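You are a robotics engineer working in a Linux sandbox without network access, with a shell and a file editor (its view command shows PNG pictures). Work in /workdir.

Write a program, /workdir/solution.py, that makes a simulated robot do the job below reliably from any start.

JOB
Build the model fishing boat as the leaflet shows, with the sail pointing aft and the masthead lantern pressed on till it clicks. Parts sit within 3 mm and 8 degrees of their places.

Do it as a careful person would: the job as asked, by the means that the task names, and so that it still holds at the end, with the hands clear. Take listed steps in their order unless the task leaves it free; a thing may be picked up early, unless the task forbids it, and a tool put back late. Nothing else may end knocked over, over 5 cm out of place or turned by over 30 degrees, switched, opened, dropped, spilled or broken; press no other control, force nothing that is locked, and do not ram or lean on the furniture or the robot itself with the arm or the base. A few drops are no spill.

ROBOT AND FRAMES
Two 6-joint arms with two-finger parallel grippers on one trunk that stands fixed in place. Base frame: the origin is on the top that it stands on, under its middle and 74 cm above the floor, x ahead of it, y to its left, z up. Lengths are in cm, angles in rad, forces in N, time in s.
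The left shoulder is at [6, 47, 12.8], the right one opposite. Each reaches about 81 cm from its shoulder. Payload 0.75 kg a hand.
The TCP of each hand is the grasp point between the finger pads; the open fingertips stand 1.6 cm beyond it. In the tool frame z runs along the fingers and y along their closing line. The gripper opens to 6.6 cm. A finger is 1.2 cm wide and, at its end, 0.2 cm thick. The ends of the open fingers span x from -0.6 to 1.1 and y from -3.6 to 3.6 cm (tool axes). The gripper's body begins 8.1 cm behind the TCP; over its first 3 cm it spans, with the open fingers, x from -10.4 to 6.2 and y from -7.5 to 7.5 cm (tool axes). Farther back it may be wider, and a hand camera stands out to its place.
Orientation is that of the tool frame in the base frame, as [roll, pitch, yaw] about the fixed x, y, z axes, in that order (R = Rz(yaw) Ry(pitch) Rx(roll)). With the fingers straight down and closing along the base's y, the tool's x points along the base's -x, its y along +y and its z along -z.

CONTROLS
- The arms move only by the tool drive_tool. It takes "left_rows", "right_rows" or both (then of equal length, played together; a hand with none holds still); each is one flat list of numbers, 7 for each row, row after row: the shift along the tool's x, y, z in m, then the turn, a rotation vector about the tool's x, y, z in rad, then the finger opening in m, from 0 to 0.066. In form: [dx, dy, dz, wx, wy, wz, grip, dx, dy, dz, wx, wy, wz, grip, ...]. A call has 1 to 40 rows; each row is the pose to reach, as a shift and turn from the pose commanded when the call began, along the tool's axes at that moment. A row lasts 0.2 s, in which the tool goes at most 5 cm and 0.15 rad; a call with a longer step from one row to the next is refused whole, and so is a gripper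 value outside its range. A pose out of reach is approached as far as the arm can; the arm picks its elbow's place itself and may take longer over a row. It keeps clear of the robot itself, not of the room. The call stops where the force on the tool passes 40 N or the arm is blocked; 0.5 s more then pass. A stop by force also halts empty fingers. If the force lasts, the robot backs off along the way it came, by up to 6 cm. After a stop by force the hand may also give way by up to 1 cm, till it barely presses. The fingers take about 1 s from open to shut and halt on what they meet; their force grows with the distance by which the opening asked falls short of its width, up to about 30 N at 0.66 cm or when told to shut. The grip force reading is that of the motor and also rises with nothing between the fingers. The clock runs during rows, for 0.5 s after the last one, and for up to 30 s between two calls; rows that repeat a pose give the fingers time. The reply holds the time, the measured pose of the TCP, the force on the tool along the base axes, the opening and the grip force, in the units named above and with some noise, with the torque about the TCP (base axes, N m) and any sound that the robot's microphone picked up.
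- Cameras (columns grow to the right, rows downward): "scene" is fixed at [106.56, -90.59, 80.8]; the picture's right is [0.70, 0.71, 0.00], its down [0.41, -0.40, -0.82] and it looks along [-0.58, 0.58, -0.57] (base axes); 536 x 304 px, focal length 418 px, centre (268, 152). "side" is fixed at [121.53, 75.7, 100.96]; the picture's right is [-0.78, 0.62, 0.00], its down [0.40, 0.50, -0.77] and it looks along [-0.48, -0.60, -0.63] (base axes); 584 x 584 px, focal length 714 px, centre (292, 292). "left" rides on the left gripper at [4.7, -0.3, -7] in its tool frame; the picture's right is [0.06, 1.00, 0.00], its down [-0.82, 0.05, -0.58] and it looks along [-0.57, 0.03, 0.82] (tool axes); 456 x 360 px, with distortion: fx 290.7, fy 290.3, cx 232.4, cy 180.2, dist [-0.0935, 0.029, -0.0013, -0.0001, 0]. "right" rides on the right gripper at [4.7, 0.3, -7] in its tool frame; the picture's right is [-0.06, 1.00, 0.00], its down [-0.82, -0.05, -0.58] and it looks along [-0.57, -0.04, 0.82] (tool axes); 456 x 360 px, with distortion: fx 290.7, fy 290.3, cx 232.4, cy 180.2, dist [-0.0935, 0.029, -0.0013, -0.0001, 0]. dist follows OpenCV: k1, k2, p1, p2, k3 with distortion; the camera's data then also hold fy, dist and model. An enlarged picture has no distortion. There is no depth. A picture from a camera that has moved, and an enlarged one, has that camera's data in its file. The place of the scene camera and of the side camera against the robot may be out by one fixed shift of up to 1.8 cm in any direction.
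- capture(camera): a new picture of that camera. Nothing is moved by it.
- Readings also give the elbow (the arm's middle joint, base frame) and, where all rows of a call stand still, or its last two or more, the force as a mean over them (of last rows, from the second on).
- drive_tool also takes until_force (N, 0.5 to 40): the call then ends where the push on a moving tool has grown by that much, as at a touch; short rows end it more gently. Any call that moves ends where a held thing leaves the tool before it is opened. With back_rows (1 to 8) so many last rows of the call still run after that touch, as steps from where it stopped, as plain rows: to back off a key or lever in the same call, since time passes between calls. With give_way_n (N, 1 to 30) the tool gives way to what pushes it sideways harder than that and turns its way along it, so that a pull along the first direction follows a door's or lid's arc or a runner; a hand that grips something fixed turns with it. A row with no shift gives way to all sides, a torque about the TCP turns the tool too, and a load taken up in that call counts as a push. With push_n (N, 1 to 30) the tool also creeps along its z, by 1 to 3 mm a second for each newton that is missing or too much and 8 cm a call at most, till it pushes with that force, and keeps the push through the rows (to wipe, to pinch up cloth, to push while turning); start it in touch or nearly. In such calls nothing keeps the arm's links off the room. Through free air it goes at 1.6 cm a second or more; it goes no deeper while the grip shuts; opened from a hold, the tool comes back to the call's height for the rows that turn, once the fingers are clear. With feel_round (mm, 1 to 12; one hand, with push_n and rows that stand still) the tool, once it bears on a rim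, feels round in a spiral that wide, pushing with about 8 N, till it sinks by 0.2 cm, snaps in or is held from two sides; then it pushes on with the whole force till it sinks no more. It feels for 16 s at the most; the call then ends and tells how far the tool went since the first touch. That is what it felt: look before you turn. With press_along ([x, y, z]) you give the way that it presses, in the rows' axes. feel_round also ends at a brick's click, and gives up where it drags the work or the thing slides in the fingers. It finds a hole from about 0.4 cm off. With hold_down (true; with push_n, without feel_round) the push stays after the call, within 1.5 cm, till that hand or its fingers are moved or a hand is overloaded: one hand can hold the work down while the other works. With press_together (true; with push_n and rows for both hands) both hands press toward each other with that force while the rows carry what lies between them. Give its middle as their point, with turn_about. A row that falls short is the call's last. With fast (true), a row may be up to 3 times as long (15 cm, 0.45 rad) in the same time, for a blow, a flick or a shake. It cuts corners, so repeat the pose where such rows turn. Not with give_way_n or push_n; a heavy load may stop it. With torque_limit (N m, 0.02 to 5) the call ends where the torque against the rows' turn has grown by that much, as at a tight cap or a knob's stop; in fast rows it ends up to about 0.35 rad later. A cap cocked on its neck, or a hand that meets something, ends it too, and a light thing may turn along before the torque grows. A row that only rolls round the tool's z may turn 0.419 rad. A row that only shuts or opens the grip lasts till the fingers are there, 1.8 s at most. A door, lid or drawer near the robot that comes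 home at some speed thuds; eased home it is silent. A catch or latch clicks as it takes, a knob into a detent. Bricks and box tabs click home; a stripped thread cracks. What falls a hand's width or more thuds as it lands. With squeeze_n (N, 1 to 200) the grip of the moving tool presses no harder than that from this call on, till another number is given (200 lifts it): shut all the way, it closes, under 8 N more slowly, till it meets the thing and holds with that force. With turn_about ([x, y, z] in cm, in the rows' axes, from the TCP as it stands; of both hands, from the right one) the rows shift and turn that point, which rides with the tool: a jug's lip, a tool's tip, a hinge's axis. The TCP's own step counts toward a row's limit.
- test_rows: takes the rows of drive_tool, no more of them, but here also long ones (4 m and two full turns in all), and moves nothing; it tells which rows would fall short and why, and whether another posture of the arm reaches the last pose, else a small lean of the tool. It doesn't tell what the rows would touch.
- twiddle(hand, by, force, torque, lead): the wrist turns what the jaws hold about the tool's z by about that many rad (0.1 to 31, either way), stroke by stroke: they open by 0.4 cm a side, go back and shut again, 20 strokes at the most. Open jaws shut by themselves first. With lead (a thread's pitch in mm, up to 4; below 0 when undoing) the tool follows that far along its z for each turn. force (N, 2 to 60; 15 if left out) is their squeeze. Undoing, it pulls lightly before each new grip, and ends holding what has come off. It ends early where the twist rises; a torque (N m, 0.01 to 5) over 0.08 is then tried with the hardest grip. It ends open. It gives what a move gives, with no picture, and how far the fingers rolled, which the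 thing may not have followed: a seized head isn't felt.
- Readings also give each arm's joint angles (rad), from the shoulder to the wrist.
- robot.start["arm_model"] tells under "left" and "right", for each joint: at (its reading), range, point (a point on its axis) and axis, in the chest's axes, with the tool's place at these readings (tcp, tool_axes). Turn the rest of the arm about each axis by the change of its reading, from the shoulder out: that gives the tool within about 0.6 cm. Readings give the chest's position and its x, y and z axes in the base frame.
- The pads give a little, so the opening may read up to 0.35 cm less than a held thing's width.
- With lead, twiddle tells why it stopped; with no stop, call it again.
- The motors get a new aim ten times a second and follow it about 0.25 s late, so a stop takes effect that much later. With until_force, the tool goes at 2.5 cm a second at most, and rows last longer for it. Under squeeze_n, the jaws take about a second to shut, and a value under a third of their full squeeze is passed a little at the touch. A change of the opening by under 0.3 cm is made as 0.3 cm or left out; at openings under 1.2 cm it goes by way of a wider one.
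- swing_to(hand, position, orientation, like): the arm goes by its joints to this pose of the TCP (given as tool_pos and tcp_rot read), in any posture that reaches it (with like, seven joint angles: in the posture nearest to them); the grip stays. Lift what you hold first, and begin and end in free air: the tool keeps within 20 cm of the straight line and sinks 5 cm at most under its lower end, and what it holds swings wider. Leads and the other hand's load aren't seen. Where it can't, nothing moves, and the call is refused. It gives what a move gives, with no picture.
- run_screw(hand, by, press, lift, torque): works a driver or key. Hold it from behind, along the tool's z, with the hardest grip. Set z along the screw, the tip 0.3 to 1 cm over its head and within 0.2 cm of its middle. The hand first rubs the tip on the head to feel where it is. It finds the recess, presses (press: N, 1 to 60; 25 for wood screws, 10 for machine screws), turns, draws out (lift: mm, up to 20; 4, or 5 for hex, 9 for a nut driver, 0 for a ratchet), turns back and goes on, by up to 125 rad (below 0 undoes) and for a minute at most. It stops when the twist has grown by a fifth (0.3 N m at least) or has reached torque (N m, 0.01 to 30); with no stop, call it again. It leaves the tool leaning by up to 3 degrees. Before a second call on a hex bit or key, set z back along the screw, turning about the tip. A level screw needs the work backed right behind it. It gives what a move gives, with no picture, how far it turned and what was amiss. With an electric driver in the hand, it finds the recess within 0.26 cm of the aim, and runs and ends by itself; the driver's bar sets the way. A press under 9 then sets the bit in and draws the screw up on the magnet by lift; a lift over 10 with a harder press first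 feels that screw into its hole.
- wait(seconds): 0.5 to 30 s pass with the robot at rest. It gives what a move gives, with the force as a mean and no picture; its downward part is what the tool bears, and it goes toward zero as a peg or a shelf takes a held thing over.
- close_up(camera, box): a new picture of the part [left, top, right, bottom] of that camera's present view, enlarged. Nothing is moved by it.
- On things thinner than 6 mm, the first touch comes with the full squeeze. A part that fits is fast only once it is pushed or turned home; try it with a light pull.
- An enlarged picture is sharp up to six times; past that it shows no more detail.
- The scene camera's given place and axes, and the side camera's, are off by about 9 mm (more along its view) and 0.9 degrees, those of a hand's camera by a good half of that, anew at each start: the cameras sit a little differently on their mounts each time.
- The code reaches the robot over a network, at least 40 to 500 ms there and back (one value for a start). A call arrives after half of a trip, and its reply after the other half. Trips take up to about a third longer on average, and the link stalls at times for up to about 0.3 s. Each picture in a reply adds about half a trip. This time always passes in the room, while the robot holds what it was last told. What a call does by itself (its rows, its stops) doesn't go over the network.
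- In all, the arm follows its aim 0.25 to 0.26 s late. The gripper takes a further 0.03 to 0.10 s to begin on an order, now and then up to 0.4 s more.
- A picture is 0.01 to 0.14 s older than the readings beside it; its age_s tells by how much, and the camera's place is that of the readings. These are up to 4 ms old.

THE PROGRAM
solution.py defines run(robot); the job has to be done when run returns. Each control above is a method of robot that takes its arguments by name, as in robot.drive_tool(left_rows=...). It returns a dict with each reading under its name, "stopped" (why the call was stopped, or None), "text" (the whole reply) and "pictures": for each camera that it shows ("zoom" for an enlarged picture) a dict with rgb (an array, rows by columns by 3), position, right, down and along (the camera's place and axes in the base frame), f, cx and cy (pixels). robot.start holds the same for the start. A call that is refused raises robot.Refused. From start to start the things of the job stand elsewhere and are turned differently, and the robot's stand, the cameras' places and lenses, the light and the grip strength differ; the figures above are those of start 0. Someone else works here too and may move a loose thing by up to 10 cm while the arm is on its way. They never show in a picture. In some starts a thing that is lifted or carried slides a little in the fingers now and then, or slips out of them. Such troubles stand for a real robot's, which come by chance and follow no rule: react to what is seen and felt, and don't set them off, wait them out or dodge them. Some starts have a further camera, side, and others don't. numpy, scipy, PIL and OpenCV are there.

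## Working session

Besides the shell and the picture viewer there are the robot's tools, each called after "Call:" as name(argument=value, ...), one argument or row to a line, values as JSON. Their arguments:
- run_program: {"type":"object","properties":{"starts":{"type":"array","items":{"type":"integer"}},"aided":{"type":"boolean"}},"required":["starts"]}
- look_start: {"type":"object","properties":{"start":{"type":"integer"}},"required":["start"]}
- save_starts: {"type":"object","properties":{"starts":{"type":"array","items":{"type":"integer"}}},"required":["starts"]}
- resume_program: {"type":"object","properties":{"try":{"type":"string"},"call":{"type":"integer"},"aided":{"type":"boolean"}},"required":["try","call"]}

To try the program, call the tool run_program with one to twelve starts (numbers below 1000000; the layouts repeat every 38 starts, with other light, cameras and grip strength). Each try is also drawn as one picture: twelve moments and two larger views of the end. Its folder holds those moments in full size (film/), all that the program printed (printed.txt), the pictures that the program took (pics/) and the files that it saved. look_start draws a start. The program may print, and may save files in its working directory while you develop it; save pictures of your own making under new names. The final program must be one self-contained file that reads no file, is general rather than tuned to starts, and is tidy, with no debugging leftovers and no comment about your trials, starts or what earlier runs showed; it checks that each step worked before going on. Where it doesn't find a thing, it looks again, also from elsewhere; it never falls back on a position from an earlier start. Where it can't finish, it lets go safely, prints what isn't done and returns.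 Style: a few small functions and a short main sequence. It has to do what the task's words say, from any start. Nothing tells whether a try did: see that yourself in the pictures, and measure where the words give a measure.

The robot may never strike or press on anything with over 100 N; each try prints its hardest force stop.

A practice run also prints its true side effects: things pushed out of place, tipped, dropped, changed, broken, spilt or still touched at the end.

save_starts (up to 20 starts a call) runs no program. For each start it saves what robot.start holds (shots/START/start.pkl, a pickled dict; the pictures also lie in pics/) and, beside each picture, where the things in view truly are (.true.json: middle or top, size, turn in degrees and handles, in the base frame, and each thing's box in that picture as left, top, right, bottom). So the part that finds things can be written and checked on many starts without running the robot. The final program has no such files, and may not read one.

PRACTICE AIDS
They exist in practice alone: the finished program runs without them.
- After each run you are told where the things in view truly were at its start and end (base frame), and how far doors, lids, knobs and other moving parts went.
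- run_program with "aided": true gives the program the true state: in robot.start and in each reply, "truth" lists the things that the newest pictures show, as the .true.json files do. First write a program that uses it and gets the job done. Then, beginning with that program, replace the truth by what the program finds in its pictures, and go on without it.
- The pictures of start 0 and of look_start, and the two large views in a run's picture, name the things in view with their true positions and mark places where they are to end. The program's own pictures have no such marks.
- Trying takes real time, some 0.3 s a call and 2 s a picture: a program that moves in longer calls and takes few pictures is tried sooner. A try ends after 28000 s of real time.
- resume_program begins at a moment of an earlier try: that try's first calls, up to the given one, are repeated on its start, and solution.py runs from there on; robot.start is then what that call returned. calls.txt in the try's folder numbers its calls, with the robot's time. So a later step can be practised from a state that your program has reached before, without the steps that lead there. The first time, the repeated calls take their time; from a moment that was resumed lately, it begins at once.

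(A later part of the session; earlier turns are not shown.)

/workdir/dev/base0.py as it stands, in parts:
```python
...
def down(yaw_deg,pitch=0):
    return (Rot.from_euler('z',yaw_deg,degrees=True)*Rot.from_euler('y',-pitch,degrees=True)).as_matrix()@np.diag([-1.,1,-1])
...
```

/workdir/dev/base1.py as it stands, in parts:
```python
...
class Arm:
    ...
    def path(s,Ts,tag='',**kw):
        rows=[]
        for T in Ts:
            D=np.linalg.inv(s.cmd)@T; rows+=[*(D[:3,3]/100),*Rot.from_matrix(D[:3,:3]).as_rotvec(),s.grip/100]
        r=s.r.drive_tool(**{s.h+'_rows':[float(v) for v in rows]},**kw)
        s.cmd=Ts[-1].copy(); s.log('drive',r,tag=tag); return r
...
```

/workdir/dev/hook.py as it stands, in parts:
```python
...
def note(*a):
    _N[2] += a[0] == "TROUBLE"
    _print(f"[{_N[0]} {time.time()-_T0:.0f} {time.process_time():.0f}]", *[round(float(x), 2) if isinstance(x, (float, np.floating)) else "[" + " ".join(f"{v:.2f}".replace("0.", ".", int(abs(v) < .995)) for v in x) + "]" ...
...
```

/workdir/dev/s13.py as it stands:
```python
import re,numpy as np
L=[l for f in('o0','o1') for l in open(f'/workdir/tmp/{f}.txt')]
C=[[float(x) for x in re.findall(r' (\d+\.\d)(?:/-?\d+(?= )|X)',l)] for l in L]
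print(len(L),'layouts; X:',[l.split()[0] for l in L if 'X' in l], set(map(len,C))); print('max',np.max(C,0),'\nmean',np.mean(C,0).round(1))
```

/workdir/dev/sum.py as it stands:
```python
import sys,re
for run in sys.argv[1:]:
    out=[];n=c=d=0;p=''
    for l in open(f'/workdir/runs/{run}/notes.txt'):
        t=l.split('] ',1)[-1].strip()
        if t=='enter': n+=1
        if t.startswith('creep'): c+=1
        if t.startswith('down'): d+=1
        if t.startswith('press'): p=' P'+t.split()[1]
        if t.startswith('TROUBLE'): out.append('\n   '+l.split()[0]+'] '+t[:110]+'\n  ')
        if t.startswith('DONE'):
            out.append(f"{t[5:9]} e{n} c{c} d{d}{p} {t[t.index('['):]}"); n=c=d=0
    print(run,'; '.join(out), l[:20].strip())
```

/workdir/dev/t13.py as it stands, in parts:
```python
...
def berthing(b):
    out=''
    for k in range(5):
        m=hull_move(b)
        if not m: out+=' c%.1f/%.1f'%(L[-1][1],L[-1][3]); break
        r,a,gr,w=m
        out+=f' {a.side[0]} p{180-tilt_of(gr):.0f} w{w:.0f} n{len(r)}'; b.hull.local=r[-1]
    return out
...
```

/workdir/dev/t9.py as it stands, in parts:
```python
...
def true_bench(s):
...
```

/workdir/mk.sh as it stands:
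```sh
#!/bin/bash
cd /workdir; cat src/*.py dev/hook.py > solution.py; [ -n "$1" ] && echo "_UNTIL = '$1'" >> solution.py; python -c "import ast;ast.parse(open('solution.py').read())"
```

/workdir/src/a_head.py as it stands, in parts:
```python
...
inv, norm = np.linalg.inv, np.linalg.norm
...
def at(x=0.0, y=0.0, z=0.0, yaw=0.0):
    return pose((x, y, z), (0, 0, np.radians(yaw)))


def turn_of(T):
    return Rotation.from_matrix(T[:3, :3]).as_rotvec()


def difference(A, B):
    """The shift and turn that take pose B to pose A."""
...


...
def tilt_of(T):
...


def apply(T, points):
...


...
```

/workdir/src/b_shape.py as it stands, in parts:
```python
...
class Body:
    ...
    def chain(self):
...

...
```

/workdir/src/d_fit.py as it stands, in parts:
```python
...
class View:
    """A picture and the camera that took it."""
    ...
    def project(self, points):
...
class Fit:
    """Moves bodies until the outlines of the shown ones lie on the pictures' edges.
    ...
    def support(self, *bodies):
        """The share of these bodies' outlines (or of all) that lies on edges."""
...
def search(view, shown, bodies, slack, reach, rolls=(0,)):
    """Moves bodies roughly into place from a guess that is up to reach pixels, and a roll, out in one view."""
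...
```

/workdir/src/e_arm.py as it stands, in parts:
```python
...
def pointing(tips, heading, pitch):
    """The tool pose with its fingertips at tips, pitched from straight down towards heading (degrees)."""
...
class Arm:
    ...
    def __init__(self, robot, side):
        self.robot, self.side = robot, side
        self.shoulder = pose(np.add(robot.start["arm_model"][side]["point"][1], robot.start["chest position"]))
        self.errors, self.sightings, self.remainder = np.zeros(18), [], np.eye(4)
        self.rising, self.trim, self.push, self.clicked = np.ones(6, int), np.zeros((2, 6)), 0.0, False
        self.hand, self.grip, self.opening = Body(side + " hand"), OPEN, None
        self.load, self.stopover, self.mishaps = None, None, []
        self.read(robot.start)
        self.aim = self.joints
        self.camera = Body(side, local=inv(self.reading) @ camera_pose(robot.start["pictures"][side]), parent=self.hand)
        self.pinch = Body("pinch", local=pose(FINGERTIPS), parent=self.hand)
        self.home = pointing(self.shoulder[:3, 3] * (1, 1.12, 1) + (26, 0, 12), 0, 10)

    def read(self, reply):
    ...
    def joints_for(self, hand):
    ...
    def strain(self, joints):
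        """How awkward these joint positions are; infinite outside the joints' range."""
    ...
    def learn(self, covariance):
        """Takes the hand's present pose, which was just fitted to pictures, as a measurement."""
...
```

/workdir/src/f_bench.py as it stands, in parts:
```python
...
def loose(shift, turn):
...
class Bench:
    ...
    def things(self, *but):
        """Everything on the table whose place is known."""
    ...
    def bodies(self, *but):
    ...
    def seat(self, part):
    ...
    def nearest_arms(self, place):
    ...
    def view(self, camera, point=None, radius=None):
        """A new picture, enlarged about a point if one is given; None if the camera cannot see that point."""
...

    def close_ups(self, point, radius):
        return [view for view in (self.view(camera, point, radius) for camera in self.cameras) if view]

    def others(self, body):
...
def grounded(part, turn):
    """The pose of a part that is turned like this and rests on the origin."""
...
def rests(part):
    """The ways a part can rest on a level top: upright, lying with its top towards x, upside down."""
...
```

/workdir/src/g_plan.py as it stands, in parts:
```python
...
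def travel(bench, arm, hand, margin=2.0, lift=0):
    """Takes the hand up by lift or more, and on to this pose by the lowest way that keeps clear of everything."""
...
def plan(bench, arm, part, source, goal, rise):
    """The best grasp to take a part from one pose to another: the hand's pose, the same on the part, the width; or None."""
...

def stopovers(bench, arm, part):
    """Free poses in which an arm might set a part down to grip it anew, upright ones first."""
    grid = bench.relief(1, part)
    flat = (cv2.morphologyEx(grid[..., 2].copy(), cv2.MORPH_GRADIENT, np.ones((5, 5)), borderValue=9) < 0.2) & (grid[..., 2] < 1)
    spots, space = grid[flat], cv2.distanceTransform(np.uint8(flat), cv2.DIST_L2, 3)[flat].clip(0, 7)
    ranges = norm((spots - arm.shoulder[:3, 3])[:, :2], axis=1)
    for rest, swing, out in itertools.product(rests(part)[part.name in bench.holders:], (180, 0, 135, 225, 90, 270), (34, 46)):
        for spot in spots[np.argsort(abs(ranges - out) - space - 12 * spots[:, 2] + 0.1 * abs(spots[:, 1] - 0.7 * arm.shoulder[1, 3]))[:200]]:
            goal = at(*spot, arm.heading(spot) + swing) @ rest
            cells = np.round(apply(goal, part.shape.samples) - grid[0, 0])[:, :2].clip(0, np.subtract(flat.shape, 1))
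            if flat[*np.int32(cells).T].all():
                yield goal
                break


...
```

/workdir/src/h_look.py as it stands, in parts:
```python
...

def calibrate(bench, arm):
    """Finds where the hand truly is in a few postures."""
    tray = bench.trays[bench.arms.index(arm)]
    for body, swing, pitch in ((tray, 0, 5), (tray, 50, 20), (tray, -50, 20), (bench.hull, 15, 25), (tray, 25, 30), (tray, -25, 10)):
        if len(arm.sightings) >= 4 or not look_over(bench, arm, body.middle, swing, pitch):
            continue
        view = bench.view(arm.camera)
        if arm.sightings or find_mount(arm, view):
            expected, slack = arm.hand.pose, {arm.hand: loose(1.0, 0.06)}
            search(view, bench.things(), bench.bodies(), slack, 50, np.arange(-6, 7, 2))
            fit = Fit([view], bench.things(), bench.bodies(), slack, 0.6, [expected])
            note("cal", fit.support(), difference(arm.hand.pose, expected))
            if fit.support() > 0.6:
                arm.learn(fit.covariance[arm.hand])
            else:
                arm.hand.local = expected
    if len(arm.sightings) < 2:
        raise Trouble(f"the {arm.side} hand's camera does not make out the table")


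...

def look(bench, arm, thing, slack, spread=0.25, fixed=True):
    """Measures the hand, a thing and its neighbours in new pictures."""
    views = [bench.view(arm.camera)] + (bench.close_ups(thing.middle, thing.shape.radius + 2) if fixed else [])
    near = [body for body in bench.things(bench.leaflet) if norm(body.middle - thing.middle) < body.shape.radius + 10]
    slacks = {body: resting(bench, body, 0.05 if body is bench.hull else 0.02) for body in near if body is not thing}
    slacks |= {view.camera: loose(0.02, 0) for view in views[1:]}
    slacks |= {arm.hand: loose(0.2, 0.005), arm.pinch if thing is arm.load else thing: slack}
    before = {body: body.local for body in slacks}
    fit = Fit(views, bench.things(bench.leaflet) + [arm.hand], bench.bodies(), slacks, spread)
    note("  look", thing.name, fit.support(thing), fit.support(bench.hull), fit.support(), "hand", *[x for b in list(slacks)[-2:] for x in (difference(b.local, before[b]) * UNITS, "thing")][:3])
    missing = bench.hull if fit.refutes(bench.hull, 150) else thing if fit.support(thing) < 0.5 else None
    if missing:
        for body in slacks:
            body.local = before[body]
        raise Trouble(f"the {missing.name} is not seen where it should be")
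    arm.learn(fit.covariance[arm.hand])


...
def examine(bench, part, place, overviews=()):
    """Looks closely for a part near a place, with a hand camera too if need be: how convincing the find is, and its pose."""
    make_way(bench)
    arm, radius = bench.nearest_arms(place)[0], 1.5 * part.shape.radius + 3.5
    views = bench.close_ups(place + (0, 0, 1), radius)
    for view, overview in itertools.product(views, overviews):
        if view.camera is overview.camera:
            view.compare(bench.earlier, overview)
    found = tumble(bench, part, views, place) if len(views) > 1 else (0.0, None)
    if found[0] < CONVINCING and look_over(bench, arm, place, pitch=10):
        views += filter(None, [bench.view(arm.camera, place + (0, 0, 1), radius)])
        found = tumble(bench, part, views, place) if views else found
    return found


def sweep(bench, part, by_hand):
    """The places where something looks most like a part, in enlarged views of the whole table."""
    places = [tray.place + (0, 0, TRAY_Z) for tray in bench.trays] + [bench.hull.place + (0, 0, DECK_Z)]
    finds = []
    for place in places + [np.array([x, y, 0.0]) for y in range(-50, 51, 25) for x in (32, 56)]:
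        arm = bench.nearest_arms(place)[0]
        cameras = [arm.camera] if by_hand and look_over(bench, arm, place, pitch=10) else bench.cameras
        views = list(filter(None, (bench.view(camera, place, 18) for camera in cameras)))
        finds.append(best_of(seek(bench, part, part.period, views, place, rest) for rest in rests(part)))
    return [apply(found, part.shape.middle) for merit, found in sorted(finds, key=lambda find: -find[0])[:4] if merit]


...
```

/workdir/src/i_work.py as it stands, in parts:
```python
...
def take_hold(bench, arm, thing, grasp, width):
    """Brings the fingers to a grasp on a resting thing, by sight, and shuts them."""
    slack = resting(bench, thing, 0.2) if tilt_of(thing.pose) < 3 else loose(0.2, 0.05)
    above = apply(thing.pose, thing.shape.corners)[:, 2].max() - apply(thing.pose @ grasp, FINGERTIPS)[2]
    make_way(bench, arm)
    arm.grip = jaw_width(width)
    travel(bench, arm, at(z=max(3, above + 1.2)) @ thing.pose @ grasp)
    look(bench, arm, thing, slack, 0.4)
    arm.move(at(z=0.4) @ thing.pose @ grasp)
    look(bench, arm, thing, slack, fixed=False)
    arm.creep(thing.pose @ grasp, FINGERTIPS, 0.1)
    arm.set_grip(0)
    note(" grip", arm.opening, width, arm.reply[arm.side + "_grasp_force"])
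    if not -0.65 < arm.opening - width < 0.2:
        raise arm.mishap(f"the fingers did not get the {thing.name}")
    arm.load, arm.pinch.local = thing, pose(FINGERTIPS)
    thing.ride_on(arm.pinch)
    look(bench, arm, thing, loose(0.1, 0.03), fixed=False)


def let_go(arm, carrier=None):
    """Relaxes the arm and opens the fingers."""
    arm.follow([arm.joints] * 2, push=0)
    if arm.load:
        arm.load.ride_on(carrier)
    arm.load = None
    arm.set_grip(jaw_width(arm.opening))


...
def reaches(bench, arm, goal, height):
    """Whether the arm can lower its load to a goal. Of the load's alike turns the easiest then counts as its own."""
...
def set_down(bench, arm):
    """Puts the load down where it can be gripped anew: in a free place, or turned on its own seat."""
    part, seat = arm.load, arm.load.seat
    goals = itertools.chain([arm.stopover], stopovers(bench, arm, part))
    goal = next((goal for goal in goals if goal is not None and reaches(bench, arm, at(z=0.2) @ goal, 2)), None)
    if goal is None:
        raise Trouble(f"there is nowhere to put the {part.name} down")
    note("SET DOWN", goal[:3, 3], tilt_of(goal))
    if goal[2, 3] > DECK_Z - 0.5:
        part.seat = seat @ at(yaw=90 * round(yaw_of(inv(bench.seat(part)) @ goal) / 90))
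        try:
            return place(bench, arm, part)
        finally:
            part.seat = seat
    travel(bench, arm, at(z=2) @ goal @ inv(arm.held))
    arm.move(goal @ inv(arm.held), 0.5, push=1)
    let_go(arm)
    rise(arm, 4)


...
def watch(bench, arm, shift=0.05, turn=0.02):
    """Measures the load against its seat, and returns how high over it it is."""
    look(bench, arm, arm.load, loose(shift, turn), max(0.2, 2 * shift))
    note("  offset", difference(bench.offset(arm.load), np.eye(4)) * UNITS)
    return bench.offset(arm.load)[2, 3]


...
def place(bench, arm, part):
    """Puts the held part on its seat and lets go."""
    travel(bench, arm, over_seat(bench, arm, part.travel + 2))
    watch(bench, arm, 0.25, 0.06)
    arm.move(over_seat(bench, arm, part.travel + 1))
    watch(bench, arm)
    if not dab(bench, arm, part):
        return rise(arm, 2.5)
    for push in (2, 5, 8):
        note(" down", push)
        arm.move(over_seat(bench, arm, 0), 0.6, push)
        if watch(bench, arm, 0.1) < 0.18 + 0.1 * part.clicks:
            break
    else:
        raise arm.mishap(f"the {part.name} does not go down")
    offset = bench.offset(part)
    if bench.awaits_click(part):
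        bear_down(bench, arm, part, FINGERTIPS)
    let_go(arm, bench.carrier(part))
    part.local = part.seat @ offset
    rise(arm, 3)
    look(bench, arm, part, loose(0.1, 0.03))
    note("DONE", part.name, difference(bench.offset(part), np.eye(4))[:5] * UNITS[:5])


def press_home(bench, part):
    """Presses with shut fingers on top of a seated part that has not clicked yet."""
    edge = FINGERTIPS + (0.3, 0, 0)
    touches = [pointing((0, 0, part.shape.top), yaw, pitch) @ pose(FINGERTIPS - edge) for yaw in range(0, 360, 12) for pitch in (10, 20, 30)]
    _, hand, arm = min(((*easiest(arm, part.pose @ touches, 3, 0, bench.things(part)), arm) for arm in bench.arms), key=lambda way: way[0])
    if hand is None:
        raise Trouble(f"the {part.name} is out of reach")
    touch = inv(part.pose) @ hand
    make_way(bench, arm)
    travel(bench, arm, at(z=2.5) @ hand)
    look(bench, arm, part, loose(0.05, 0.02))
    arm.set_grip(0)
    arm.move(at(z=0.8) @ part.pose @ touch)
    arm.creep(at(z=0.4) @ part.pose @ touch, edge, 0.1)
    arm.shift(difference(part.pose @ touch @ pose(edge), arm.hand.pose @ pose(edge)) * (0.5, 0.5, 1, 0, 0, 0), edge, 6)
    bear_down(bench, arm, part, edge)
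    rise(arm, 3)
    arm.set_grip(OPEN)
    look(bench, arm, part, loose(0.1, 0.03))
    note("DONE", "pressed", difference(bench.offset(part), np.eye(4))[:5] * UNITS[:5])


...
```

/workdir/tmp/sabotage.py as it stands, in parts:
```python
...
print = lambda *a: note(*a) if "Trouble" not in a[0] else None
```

```bash
cd /workdir; cat dev/hook.py; ls dev; cat dev/ld.py dev/tr.sh; cat dev/sab_noside.py
```

```text
# ---- development hook
import os, pickle, time, traceback
cv2.setNumThreads(1)
np.set_printoptions(precision=2, suppress=True, linewidth=200)
UNITS = np.array([1, 1, 1, 57.3, 57.3, 57.3])
_print = print; _T0 = time.time(); _N = [0, 0, 0]; _TRUTH = {}
_LOG = open("notes.txt", "w", buffering=1)
def note(*a):
    _N[2] += a[0] == "TROUBLE"
    _print(f"[{_N[0]} {time.time()-_T0:.0f} {time.process_time():.0f}]", *[round(float(x), 2) if isinstance(x, (float, np.floating)) else "[" + " ".join(f"{v:.2f}".replace("0.", ".", int(abs(v) < .995)) for v in x) + "]" if isinstance(x, (np.ndarray, tuple)) and np.ndim(x) == 1 else x for x in a], file=_LOG)
class _Rec:
    def __init__(s, robot):
        s._r = robot; s.start = robot.start if robot.start.get("time_s", 9) < 1 else _resume()["start"]; s.Refused = robot.Refused; s._f = open("stream.pkl", "wb"); pickle.dump(("start", {}, robot.start), s._f)
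    def __getattr__(s, name):
        def call(**kw):
            if os.path.exists("/workdir/tmp/abort") or os.path.exists("abort"): raise KeyboardInterrupt
            if _N[2] > 9 or time.time() - _T0 > 4800: note("WATCHDOG"); raise KeyboardInterrupt
            r = getattr(s._r, name)(**kw); _N[0] += 1
            q = dict(r); q["pictures"] = {k: dict(p, rgb=cv2.imencode(".png", p["rgb"])[1]) for k, p in r.get("pictures", {}).items()}
            pickle.dump((name, kw, dict(q, pictures={}) if os.path.exists("/workdir/tmp/light") else q), s._f); s._f.flush()
            for t in r.get("truth") or []: _TRUTH[t["name"]] = t
            extra = [l for l in r["text"].splitlines() if l and not l.startswith(("time_s", "left_", "right_", "chest", "stops so far", "left joints allow", "right joints allow"))]
            if extra and not r.get("pictures"): note("TEXT", name, extra)
            return r
        return call
def _draw(view, outs, scale=1.5):
    im = cv2.resize(view.rgb[:, :, ::-1].astype(np.uint8), None, fx=scale, fy=scale, interpolation=cv2.INTER_CUBIC)
    for o in outs:
        if o.view is view:
            for p, s in zip(o.pixels()[0], o.support):
                cv2.circle(im, tuple(np.int32(((p + .5) * scale - .5) * 16)), 10, (0, 255, 0) if s > .4 else (255, 0, 255), -1, cv2.LINE_AA, 4)
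    return cv2.resize(im, (int(im.shape[1] * 540 / im.shape[0]), 540), interpolation=cv2.INTER_AREA)
_fit_init = Fit.__init__
def _fit(self, views, *a, **k):
    _fit_init(self, views, *a, **k); _N[1] += 1
    if views: cv2.imwrite(f"fit_{_N[0]:04d}_{_N[1]:03d}.jpg", np.hstack([_draw(v, self.outlines) for v in views[:4]]), [1, 88])
Fit.__init__ = _fit
def _all(b): return [b.hull, b.leaflet, *b.trays, *b.holders.values(), *b.parts.values(), *b.cameras, *(x for a in b.arms for x in (a.hand, a.camera)), None]
_KEYS = "errors sightings remainder rising trim push grip aim reply".split()
def _resume(): return pickle.load(open("/workdir/tmp/resume_%s.pkl" % os.getcwd().split("start")[-1], "rb"))
def checkpoint(b, name):
    A = _all(b); note("CHECKPOINT", name)
    if os.path.exists("/workdir/tmp/stop") or name == globals().get("_UNTIL"): raise KeyboardInterrupt
    pickle.dump(dict(start=b.robot.start, n=_N[0], moves=b.hull_moves_left, bodies=[(x.local, A.index(x.parent)) for x in A[:-1]], arms=[{k: getattr(a, k) for k in _KEYS} for a in b.arms]), open(f"state_{_N[0]}.pkl", "wb"))
def restore(b):
    if b.robot._r.start.get("time_s", 9) < 1: return False
    S = _resume(); A = _all(b); _N[0] = S["n"]; b.hull_moves_left = S.get("moves", 0)
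    for a, d in zip(b.arms, S["arms"]): a.__dict__.update(d); a.read(a.reply)
    for x, (local, k) in zip(A, S["bodies"]): x.local, x.parent = local, A[k]
    return True
_run = run
def run(robot):
    try: _run(_Rec(robot))
    except KeyboardInterrupt: pass
    except Exception: note(traceback.format_exc()); print(traceback.format_exc()[-200:])
    note("end")
if os.path.exists("/workdir/tmp/sabotage.py"): exec(open("/workdir/tmp/sabotage.py").read())
P.json
base0.py
base1.py
brief.sh
bundle.py
drops.py
fits.py
hard.sh
hook.py
kin.py
ld.py
load.py
moved.py
pics.py
pmodels.py
rec.sh
s13.py
sab_data.py
sab_drop.py
sab_noside.py
sheet.py
slides.sh
story.py
sub.py
sum.py
t1.py
t10.py
t11.py
t12.py
t13.py
t14.py
t15.py
t16.py
t17.py
t18.py
t19.py
t2.py
t20.py
t21.py
t3.py
t30.py
t31.py
t4.py
t40.py
t41.py
t42.py
t43.py
t44.py
t5.py
t6.py
t7.py
t8.py
t9.py
tr.sh
x1.py
x2.py
import sys,pickle,json,time,os,glob
os.environ['OMP_NUM_THREADS']=os.environ['OPENBLAS_NUM_THREADS']='1'
sys.path.insert(0,'/workdir/dev')
for f in sorted(glob.glob('/workdir/src/*.py')): exec(compile(open(f).read(),f,'exec'))
cv2.setNumThreads(1)
from sheet import sheet
np.set_printoptions(precision=3,suppress=True,linewidth=200)
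NAMES={'model boat hull':'hull','boat leaflet':'leaflet','cabin block':'cabin','wheelhouse block':'wheelhouse','wheelhouse roof':'roof','boat funnel':'funnel','red side lantern':'red lantern','green side lantern':'green lantern','model lifebuoy':'lifebuoy','foremast':'foremast','mizzen sail':'sail','hatch cover':'hatch cover','model capstan':'capstan','lookout barrel':'barrel','masthead lantern':'masthead lantern','teal parts tray':'tray'}
def draw(view,outs,scale=2):
    im=cv2.resize(view.rgb[:,:,::-1].astype(np.uint8),None,fx=scale,fy=scale,interpolation=cv2.INTER_CUBIC)
    for o in outs:
        if o.view is view and len(o.points):
            for p,s in zip(o.pixels()[0],o.support):
                cv2.circle(im,tuple(np.int32(((p+.5)*scale-.5)*16)),12,(0,255,0) if s>.4 else (255,0,255),-1,cv2.LINE_AA,4)
    return im
def stream(path):
    f=open(path+'/stream.pkl','rb')
    while True:
        try: yield pickle.load(f)
        except Exception: return
def decoded(p): return p if p['rgb'].ndim==3 else dict(p,rgb=cv2.imdecode(p['rgb'],1))
cd /workdir; for d in runs/$1*; do echo -n "${d#*start}: "; python dev/sum.py ${d#runs/} | tr -d '\n' | sed -E 's/^[0-9]+_start[0-9]+//; s/ +\[([0-9]+)\] TROUBLE/ T\1/g; s/ \[[^]]*\]//g; s/ c[0-9]+//g; s/ e1 d1//g; s/ d1//g; s/ where it should be//g; s/ the / /g; s/ +/ /g; s/ ;/;/g' | cut -c1-700; done
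_run2 = run
def run(robot):
    robot.start["pictures"].pop("side", None); _run2(robot)
print = lambda *a: note(*a) if "Trouble" not in a[0] else None
```

```bash
cd /workdir && for s in shots/*; do ls $s/pics | grep -c side.png; done | sort | uniq -c; ls runs/029_start203 | head -8; ls runs/029_start203 | wc -l; ls -la runs/029_start203/stream.pkl; awk '/CHECKPOINT sail/{f=1} f' runs/029_start203/notes.txt | head -90 | cut -c1-200
```

```text
     58 1
calls.txt
film
film.png
fit_0003_001.jpg
fit_0003_002.jpg
fit_0006_003.jpg
fit_0006_004.jpg
fit_0006_005.jpg
406
-rw-r--r-- 1 agent agent 109453317 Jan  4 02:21 runs/029_start203/stream.pkl
[316 579 60] CHECKPOINT sail
[316 579 61]   plan left 2.09
[316 579 61] PICK sail left 41.0 39.8 1.2
[321 589 61]   look sail 0.77 0.68 0.73 hand [-.03 .09 .04 .00 -.08 -.17] thing [-.03 .07 .00 .50 .13 -.02]
[323 592 61]   look sail 0.82 0.69 0.73 hand [.02 -.03 .02 .12 .16 .06] thing [-.01 -.03 -.00 .38 .58 .02]
[323 592 61]    creep [.05 -.03 -.31 .32 .46 .11]
[324 593 61]    creep [.12 -.02 .01 .20 .65 -.32]
[325 593 61]    creep [.11 .15 -.08 .36 1.09 .17]
[326 594 61]    creep [-.02 .01 -.07 .05 1.35 -.15]
[327 595 61]  grip 1.08 1.2 26.2
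[328 596 61]   look sail 0.82 0.57 0.67 hand [-.04 .00 .05 .06 .04 .01] thing [-.01 .03 -.00 -.04 .36 -.35]
[333 617 63]   look sail 0.78 0.77 0.75 hand [.11 .07 .06 .16 -.24 -.40] thing [.13 -.02 -.16 -.99 -.84 .02]
[333 617 63]   offset [.12 .02 3.80 -1.07 -.52 .26]
[336 620 63]   look sail 0.77 0.76 0.73 hand [-.02 .01 .06 .11 -.00 -.32] thing [-.01 -.01 .01 -.13 .17 .01]
[336 620 63]   offset [.04 .25 2.24 .63 -.69 -.07]
[337 621 63]   gap [-.15 -.01 -.28 -.59 .12 .18]
[337 621 63]  enter
[340 628 63]   look sail 0.79 0.79 0.74 hand [.06 .01 .07 .14 .06 -.02] thing [.02 .00 -.01 -.21 1.34 -.13]
[340 628 63]   offset [.11 -.27 2.03 .60 -1.09 .15]
[341 631 63]  enter
[344 636 63]   look sail 0.79 0.77 0.75 hand [.08 .04 .07 .12 .10 -.12] thing [-.00 .00 -.01 -.04 1.12 .06]
[344 636 63]   offset [.23 .01 2.12 1.67 -1.53 -.08]
[345 639 63]  enter
[348 645 64]   look sail 0.79 0.77 0.75 hand [.02 .04 .07 .01 .01 -.08] thing [.00 -.00 -.01 .15 1.42 .15]
[348 645 64]   offset [.46 .21 2.15 2.84 -2.55 -.34]
[349 648 64]  enter
[352 654 64]   look sail 0.79 0.76 0.74 hand [-.04 .00 -.04 .04 -.08 -.01] thing [.19 .00 .19 .11 2.67 -.08]
[352 654 64]   offset [.46 .27 2.16 4.19 -3.63 -.26]
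[353 658 64]  enter
[356 664 64]   look sail 0.79 0.78 0.74 hand [-.05 -.01 -.03 -.21 .10 .20] thing [-.01 -.00 .03 .15 1.60 .31]
[356 664 64]   offset [.38 .43 2.10 4.97 -3.92 -.12]
[361 673 64]   look sail 0.8 0.76 0.75 hand [-.01 -.04 -.00 -.05 .09 .36] thing [-.01 -.01 .00 -.13 -1.06 .13]
[361 673 64]   offset [-.05 .01 3.52 -.48 .49 .16]
[364 676 65]   look sail 0.79 0.75 0.75 hand [-.01 -.00 -.04 -.02 .01 .08] thing [.01 -.00 .00 -.02 -.00 .05]
[364 676 65]   offset [-.11 .08 2.97 -.06 .06 -.13]
[365 678 65]   gap [-.06 .06 -.50 .09 .39 .04]
[365 678 65]  enter
[368 684 65]   look sail 0.78 0.78 0.75 hand [-.00 -.01 .01 -.09 .07 -.04] thing [.00 .00 -.02 -.09 2.37 -.61]
[368 684 65]   offset [-.09 -.02 2.04 .67 -.59 .73]
[369 687 65]  enter
[372 692 65]   look sail 0.77 0.77 0.75 hand [.00 -.01 .01 .01 .00 .04] thing [-.01 -.00 -.01 -.04 -.71 .28]
[372 692 65]   offset [-.17 .01 2.04 .12 -.16 .43]
[373 696 65]  enter
[376 700 65]   look sail 0.77 0.78 0.75 hand [-.01 -.03 -.03 .03 -.04 -.01] thing [-.01 .00 -.01 .24 -.38 .08]
[376 700 65]   offset [.06 -.07 2.03 -.13 -.61 -.26]
[377 704 65]  enter
[380 709 66]   look sail 0.78 0.77 0.75 hand [-.05 .01 .00 .11 -.05 -.07] thing [-.01 .00 .00 -.38 -1.07 .43]
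[380 709 66]   offset [.34 -.12 1.51 -.77 -.98 -.11]
[380 709 66]  down 2
[383 718 66]   look sail 0.78 0.81 0.75 hand [.08 .06 .08 -.06 .12 .22] thing [.01 -.00 -.00 .26 .18 .51]
[383 718 66]   offset [.38 -.21 .28 -.34 -.38 -.28]
[383 718 66]  down 5
[386 725 66]   look sail 0.79 0.81 0.75 hand [-.00 -.02 .00 -.06 .03 -.08] thing [.00 .00 -.01 -.18 .16 .09]
[386 725 66]   offset [.35 -.20 .29 -.28 -.36 .19]
[386 725 66]  down 8
[389 733 66]   look sail 0.78 0.81 0.75 hand [-.03 -.05 -.03 .05 -.02 -.08] thing [-.02 .01 .00 -.35 -.66 -.02]
[389 733 66]   offset [.33 -.16 .26 -.64 -.17 .16]
[389 733 66] TROUBLE the sail does not go down
[396 765 67] hull found 0.72 [40.40 -1.18] 65.55
[398 767 68] refit 0.68 [.41 -.03 .09 .85 -5.57 -.25]
[402 785 69]   look sail 0.77 0.77 0.74 hand [.09 .06 .12 .03 .07 .21] thing [-.34 .03 .23 -.01 -5.98 -.42]
[402 785 69]   offset [-1.02 -.93 3.94 -3.83 4.41 .54]
[405 790 70]   look sail 0.78 0.77 0.75 hand [.05 .04 .01 .15 .09 -.07] thing [.00 -.00 .01 .01 -.03 .16]
[405 790 70]   offset [.12 -.09 3.03 -.24 -.02 -.21]
[406 792 70]   gap [-.15 -.00 -.33 -.18 .09 .10]
[406 792 70]  enter
[409 798 70]   look sail 0.79 0.78 0.75 hand [.00 .03 .07 -.10 .16 .07] thing [-.01 -.00 -.01 -.07 1.77 -.51]
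[409 798 70]   offset [-.01 -.05 2.08 1.26 -.28 .35]
[410 802 70]  enter
[413 808 70]   look sail 0.8 0.77 0.75 hand [.03 .03 .01 -.02 -.05 -.10] thing [.02 -.00 -.02 .06 1.69 .44]
[413 808 70]   offset [.12 .14 2.12 2.13 -1.52 -.01]
[414 811 70]  enter
[417 818 70]   look sail 0.79 0.78 0.75 hand [.03 -.01 .05 -.08 .10 -.10] thing [.01 .00 -.02 .04 1.15 -.32]
[417 818 70]   offset [.18 .25 2.14 2.98 -2.00 .02]
[418 822 70]  enter
[421 829 71]   look sail 0.8 0.79 0.75 hand [.02 .02 -.04 .04 .05 -.02] thing [.00 -.00 -.01 .22 1.20 -.18]
[421 829 71]   offset [.25 .37 2.13 4.05 -2.77 -.09]
[422 832 71]  enter
[425 837 71]   look sail 0.81 0.79 0.75 hand [.02 .01 .03 .07 -.01 -.06] thing [-.01 .00 -.01 -.22 .93 .22]
[425 837 71]   offset [.27 .20 2.14 4.02 -3.38 -.13]
[430 852 72]   look sail 0.79 0.77 0.75 hand [.02 -.03 -.01 -.04 -.04 .13] thing [-.01 -.01 -.02 -.15 -.49 .33]
[430 852 72]   offset [-.14 -.02 3.63 -.39 -.16 -.23]
[433 855 72]   look sail 0.79 0.77 0.75 hand [-.05 -.02 -.02 -.08 .07 .03] thing [.00 .01 .01 .07 .06 -.28]
[433 855 72]   offset [-.04 .10 2.61 .34 .34 .47]
[434 857 72]   gap [-.03 .03 -.52 .15 .07 .07]
[434 857 72]  enter
[437 864 72]   look sail 0.78 0.79 0.75 hand [-.01 -.02 -.03 .01 -.03 .00] thing [-.00 -.00 .00 .05 .91 -.17]
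[437 864 72]   offset [-.02 -.12 2.09 -.01 .08 .19]
[438 867 72]  enter
[441 872 72]   look sail 0.78 0.78 0.75 hand [-.02 -.04 .01 .07 -.05 -.08] thing [.01 -.00 -.01 .12 .28 -.07]
```

```bash
cd /workdir && ls runs/029_start203 | grep -E "fit_03(2|3|8)"; ls runs/029_start203/film | head -3; cat dev/sheet.py
```

```text
fit_0321_154.jpg
fit_0323_155.jpg
fit_0328_156.jpg
fit_0333_157.jpg
fit_0336_158.jpg
fit_0380_169.jpg
fit_0383_170.jpg
fit_0386_171.jpg
fit_0389_172.jpg
00_0s.png
01_53s.png
02_97s.png
import sys,cv2,numpy as np
def sheet(ims,out,cols=3,w=None):
    ims=[cv2.imread(i) if isinstance(i,str) else i for i in ims]
    if w: ims=[cv2.resize(i,(w,int(i.shape[0]*w/i.shape[1])),interpolation=cv2.INTER_AREA if w<i.shape[1] else cv2.INTER_CUBIC) for i in ims]
    W=max(i.shape[1] for i in ims); rows=[]
    for k in range(0,len(ims),cols):
        H=max(i.shape[0] for i in ims[k:k+cols]); r=np.zeros((H,W*cols,3),np.uint8)
        for j,i in enumerate(ims[k:k+cols]): r[:i.shape[0],j*W:j*W+i.shape[1]]=i
        rows.append(r)
    cv2.imwrite(out,np.vstack(rows))
if __name__=='__main__':
    sheet(sys.argv[4:],sys.argv[1],int(sys.argv[2]),int(sys.argv[3]))
```

```bash
cd /workdir && R=runs/029_start203; python dev/sheet.py tmp/a.jpg 1 1300 $R/fit_0328_156.jpg $R/fit_0389_172.jpg
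```

```text
(no output)
```

View /workdir/tmp/a.jpg

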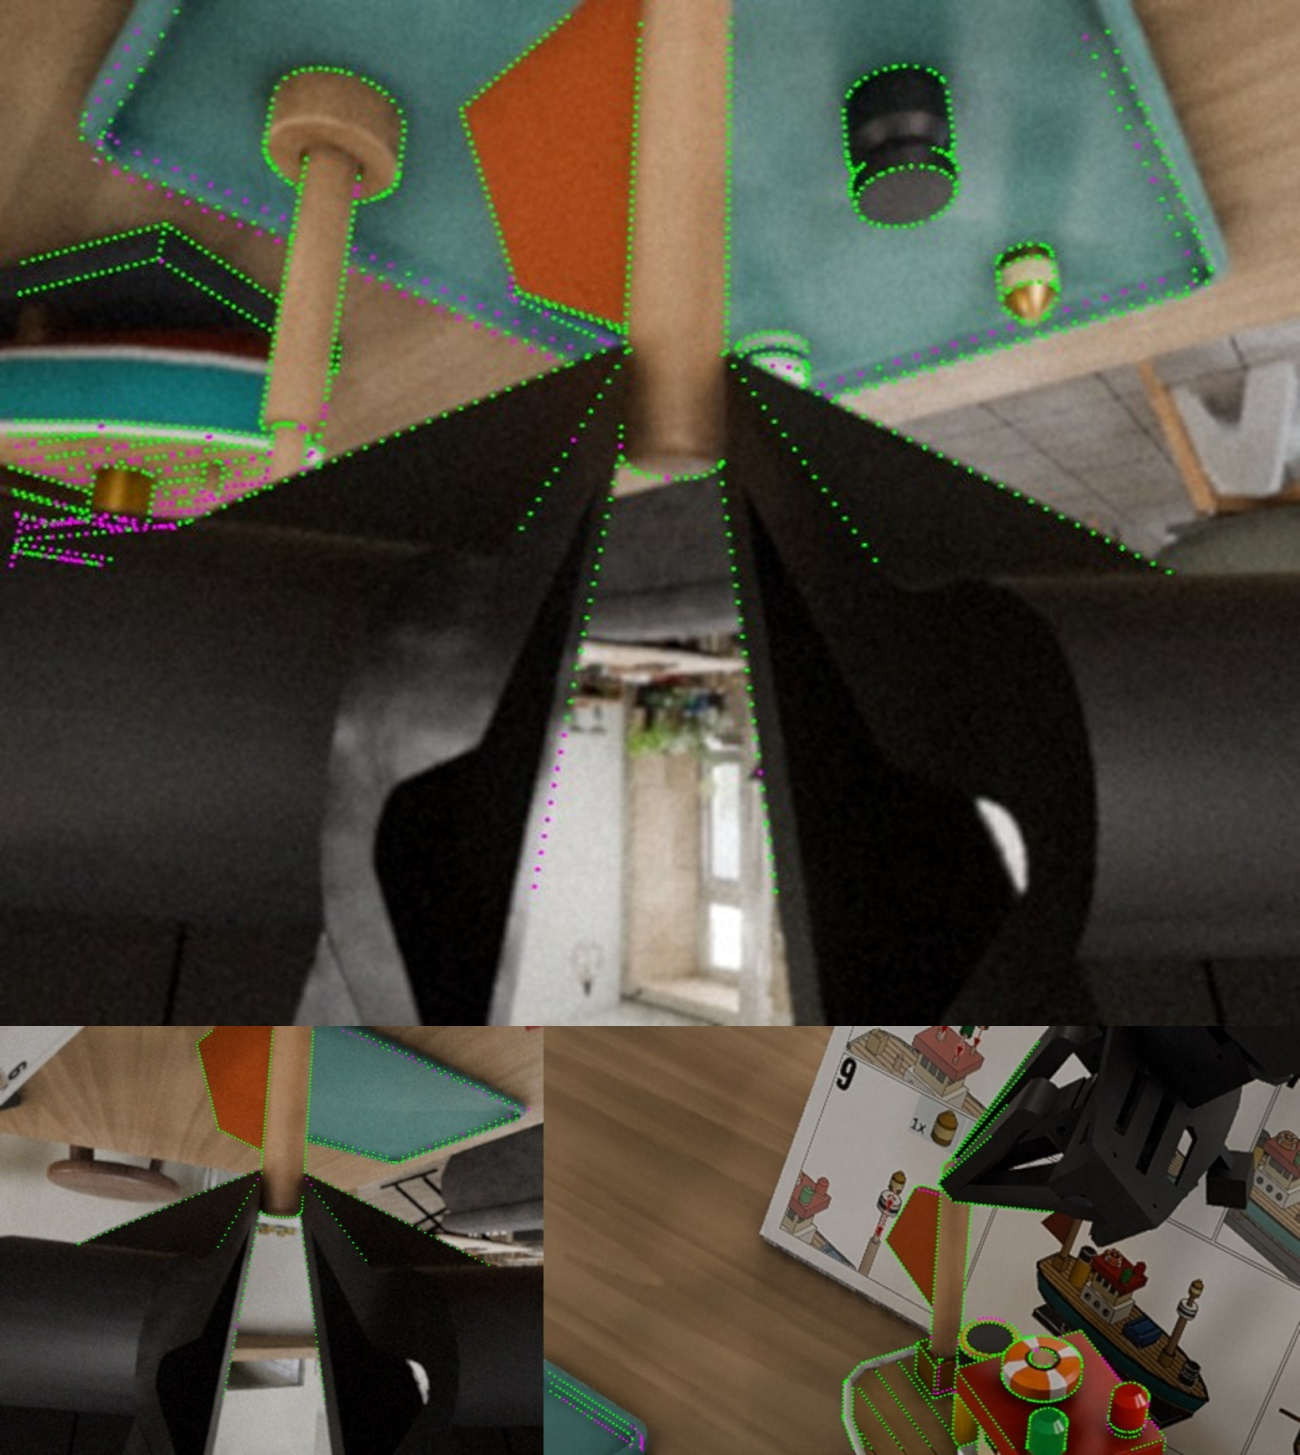

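```bash
cd /workdir && cp -r src old/src_029 && cat dev/sub.py && cat > tmp/e.py <<'EOF'
import sys; sys.path.insert(0,'/workdir/dev')
def sub(f,a,b,n=1):
    p='/workdir/src/'+f; s=open(p).read(); assert s.count(a)==n,(f,a,s.count(a)); open(p,'w').write(s.replace(a,b))
sub('e_arm.py','''        self.home = pointing(self.shoulder[:3, 3] * (1, 1.12, 1) + (26, 0, 12), 0, 10)
''','''        tips = self.shoulder[:3, 3] * (1, 1.12, 1) + (26, 0, 12)
        self.home, self.lookout = pointing(tips, 0, 10), pointing(tips * (1.1, 0.93, 1), -74 * np.sign(tips[1]), 46)
''')
sub('f_bench.py','''    def close_ups(self, point, radius):
        return [view for view in (self.view(camera, point, radius) for camera in self.cameras) if view]
''','''    def close_ups(self, point, radius, cameras=None):
        views = [self.view(camera, point, radius) for camera in (self.cameras if cameras is None else cameras)]
        return [view for view in views if view]
''')
sub('h_look.py','''def calibrate(bench, arm):''','''def find_hand(bench, arm, view):
    """Finds where a hand truly is from what its camera shows of the table."""
    expected, slack = arm.hand.pose, {arm.hand: loose(1.0, 0.06)}
    search(view, bench.things(), bench.bodies(), slack, 50, np.arange(-6, 7, 2))
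    fit = Fit([view], bench.things(), bench.bodies(), slack, 0.6, [expected])
    note("cal", fit.support(), difference(arm.hand.pose, expected))
    if fit.support() > 0.6:
        arm.learn(fit.covariance[arm.hand])
    else:
        arm.hand.local = expected


def calibrate(bench, arm):''')
sub('h_look.py','''            expected, slack = arm.hand.pose, {arm.hand: loose(1.0, 0.06)}
            search(view, bench.things(), bench.bodies(), slack, 50, np.arange(-6, 7, 2))
            fit = Fit([view], bench.things(), bench.bodies(), slack, 0.6, [expected])
            note("cal", fit.support(), difference(arm.hand.pose, expected))
            if fit.support() > 0.6:
                arm.learn(fit.covariance[arm.hand])
            else:
                arm.hand.local = expected
''','''            find_hand(bench, arm, view)
''')
sub('h_look.py','''    """Finds where the hand truly is in a few postures."""''','''    """Measures an arm's errors in a few postures."""''')
sub('h_look.py','''def look(bench, arm, thing, slack, spread=0.25, fixed=True):
    """Measures the hand, a thing and its neighbours in new pictures."""
    views = [bench.view(arm.camera)] + (bench.close_ups(thing.middle, thing.shape.radius + 2) if fixed else [])
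''','''def onlookers(bench, arm):
    """The cameras that watch an arm work on the boat. The other hand's camera stands in for a missing side camera."""
    if len(bench.cameras) > 1:
        return bench.cameras
    other = next(other for other in bench.arms if other is not arm)
    if norm(turn_of(inv(other.lookout) @ other.hand.pose)) > 0.2:
        travel(bench, other, other.lookout)
        find_hand(bench, other, bench.view(other.camera))
    return bench.cameras + [other.camera]


def look(bench, arm, thing, slack, cameras=(), spread=0.25):
    """Measures the hand, a thing and its neighbours in new pictures from the hand's camera and these others."""
    views = [bench.view(arm.camera)] + bench.close_ups(thing.middle, thing.shape.radius + 2, cameras)
''')
sub('h_look.py','''    slacks |= {view.camera: loose(0.02, 0) for view in views[1:]}
''','''    slacks |= {view.camera.chain()[-1]: loose(0.06 if view.camera.parent else 0.02, 0) for view in views[1:]}
''')
sub('h_look.py','''        views += filter(None, [bench.view(arm.camera, place + (0, 0, 1), radius)])
''','''        views += bench.close_ups(place + (0, 0, 1), radius, [arm.camera])
''')
sub('h_look.py','''        views = list(filter(None, (bench.view(camera, place, 18) for camera in cameras)))
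''','''        views = bench.close_ups(place, 18, cameras)
''')
sub('i_work.py','look(bench, arm, thing, slack, 0.4)','look(bench, arm, thing, slack, bench.cameras, 0.4)')
sub('i_work.py',', fixed=False)',')',2)
sub('i_work.py','look(bench, arm, arm.load, loose(shift, turn), max(0.2, 2 * shift))','look(bench, arm, arm.load, loose(shift, turn), onlookers(bench, arm), max(0.2, 2 * shift))')
sub('i_work.py','    look(bench, arm, part, loose(0.1, 0.03))','    look(bench, arm, part, loose(0.1, 0.03), onlookers(bench, arm))',2)
sub('i_work.py','look(bench, arm, part, loose(0.05, 0.02))','look(bench, arm, part, loose(0.05, 0.02), onlookers(bench, arm))')
sub('g_plan.py','''def stopovers(bench, arm, part):
    """Free poses in which an arm might set a part down to grip it anew, upright ones first."""''','''def stopovers(bench, arm, part, *last_resorts):
    """Free poses in which an arm might set a part down to grip it anew, upright ones first. Masts are laid down."""''')
sub('g_plan.py','''    for rest, swing, out in itertools.product(rests(part)[part.name in bench.holders:], (180, 0, 135, 225, 90, 270), (34, 46)):
''','''    ways = [*rests(part)[part.name in bench.holders:], *last_resorts]
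    for rest, swing, out in itertools.product(ways, (180, 0, 135, 225, 90, 270), (34, 46)):
''')
sub('i_work.py','stopovers(bench, arm, part))','stopovers(bench, arm, part, grounded(part, part.pose)))')
sub('i_work.py','''            if arm.load:
                set_down(bench, arm)
''','''            if arm.load:
                arm.stopover = None
                set_down(bench, arm)
''')
EOF
python tmp/e.py && cat dev/t13.py && cat dev/t44.py | head -40
```

```text
def sub(f,a,b,n=1):
    s=open(f).read(); assert a in s,(f,a); open(f,'w').write(s.replace(a,b,n))
def cut(f,a,b,new):
    s=open(f).read(); i=s.index(a); j=s.index(b,i) if b else len(s); open(f,'w').write(s[:i]+new+s[j:])
from t9 import *
import ld
L=[]
ld.note=lambda *a:L.append(a)
def berthing(b):
    out=''
    for k in range(5):
        m=hull_move(b)
        if not m: out+=' c%.1f/%.1f'%(L[-1][1],L[-1][3]); break
        r,a,gr,w=m
        out+=f' {a.side[0]} p{180-tilt_of(gr):.0f} w{w:.0f} n{len(r)}'; b.hull.local=r[-1]
    return out
if __name__=='__main__':
  np.set_printoptions(precision=1)
  for s in (range(38)[int(sys.argv[1])::2] if len(sys.argv)==2 else map(int,sys.argv[2:])):
    b=true_bench(s); t=time.time()
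    out=f'{b.hull.place[:2]} {yaw_of(b.hull.pose):.0f}'+berthing(b)
    t=time.time()-t; out+=f' {b.hull.place[:2]} {yaw_of(b.hull.pose):.0f}'; t2=time.time()
    for p in b.parts.values():
        a=b.nearest_arms(p.place)[0]; r=plan(b,a,p,p.pose,b.seat(p),p.travel+2)
        out+=f' {L[-1][-1]:.1f}'+(f'/{180-tilt_of(r[1]):.0f}' if r else 'X')
        p.parent=b.carrier(p); p.local=p.seat
    print(s,out,round(t,1),round(time.time()-t2),flush=True)
from ld import *
for n,(name,kw,r) in enumerate(stream('/workdir/runs/027_start91')):
    if 1876<=n and name=='drive_tool': print(n,r['right_joint angles'],len(kw['right_rows'])//7)
```

```bash
cd /workdir && cat > dev/t45.py <<'EOF'
from t13 import *
for s in (13,2):
    b=true_bench(s); berthing(b)
    for a in b.arms:
        q=a.joints_for(a.lookout); print(a.side,q,a.strain(q),a.joints_for(a.home), norm(a.lookout[:3,3]-a.home[:3,3]))
        a.hand.local=a.lookout; v=View(b.robot.start['pictures'][a.side],a.camera)
        print(a.camera.place,[v.project(apply(b.hull.pose,p)).round() for p in ((-13.4,0,6),(-13.4,0,22),(11.5,0,6),(7.4,0,22))])
        a.hand.local=a.home
    p=b.parts['sail']; a=b.nearest_arms(p.place)[0]; take,grasp,w=plan(b,a,p,p.pose,b.seat(p),3.8)
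    a.load=p; p.parent=a.pinch; p.local=inv(a.pinch.local)@inv(grasp); a.opening=1.1
    goals=stopovers(b,a,p,grounded(p,p.pose))
    print([(round(tilt_of(g)),reaches(b,a,at(z=.2)@g,2)) for g in goals])
EOF
cd dev && python t45.py; cd ..; (python dev/t13.py 0 > tmp/o0.txt & python dev/t13.py 1 > tmp/o1.txt; wait); python dev/s13.py; ./mk.sh; ls tmp/sabotage.py
```

```text
38 layouts; X: [] {13}
max [2.5 1.5 3.4 2.9 4.6 5.9 0.2 2.8 1.4 2.  0.  2.3 1.8] 
mean [1.6 0.8 2.7 2.3 3.  4.9 0.1 1.6 1.2 2.  0.  2.  1.7]
tmp/sabotage.pyTraceback (most recent call last):
  File "/workdir/dev/t45.py", line 1, in <module>
    from t13 import *
  File "/workdir/dev/t13.py", line 1, in <module>
    from t9 import *
  File "/workdir/dev/t9.py", line 2, in <module>
    LAY=pickle.load(open('tmp/lay.pkl','rb'))
                    ~~~~^^^^^^^^^^^^^^^^^^^^
FileNotFoundError: [Errno 2] No such file or directory: 'tmp/lay.pkl'
```

```bash
cd /workdir && python dev/t45.py
```

```text
right [-0.586  0.006  1.676  0.765  1.71  -1.866] 0.6407666067450223 [-0.244 -0.213  1.67   0.042  1.515 -0.243] 4.03458297206725
[ 32.451 -57.678  27.603] [array([299.,  87.]), array([308., 184.]), array([309., 131.]), array([314., 195.])]
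left [ 0.586  0.006  1.675 -0.765  1.71   1.866] 0.6407715837788657 [ 0.244 -0.213  1.67  -0.042  1.515  0.243] 4.036799519778564
[32.325 57.823 27.803] [array([155., 131.]), array([150., 196.]), array([166.,  86.]), array([155., 186.])]
[(90, False), (90, False), (90, False), (90, False), (90, False), (90, False), (90, False), (90, False), (90, False), (90, False), (90, False), (90, False), (90, False), (90, False), (90, False), (90, False), (90, False), (90, False), (90, False), (90, False), (90, False), (90, False), (90, False), (90, False), (31, False), (31, False), (31, True), (31, True), (31, True), (31, True), (31, True), (31, True), (31, True), (31, True), (31, True), (31, True)]
right [-0.586  0.006  1.676  0.765  1.71  -1.866] 0.6407711284043198 [-0.244 -0.213  1.67   0.042  1.515 -0.243] 4.034986318270883
[ 32.407 -57.708  27.597] [array([282.,  92.]), array([290., 187.]), array([285., 136.]), array([290., 198.])]
left [ 0.586  0.006  1.676 -0.765  1.71   1.866] 0.6407711284043198 [ 0.244 -0.213  1.67  -0.042  1.515  0.243] 4.034986318270883
[32.32  57.781 27.788] [array([167., 132.]), array([162., 198.]), array([202.,  92.]), array([188., 189.])]
[(90, False), (90, False), (90, False), (90, False), (90, False), (90, False), (90, False), (90, False), (90, False), (90, False), (90, False), (90, False), (90, False), (90, False), (90, False), (90, False), (90, False), (90, False), (90, False), (90, False), (90, False), (90, False), (90, False), (90, False), (31, False), (31, False), (31, True), (31, True), (31, True), (31, True), (31, True), (31, True), (31, True), (31, True), (31, True), (31, True)]
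```

```bash
cd /workdir && sed -i 's/-74 \* np.sign/-81 * np.sign/' src/e_arm.py && ./mk.sh && df -h /workdir | tail -1 && du -sh runs
```

```text
/dev/vda        252G   15G   68G  18% /
13G	runs
```

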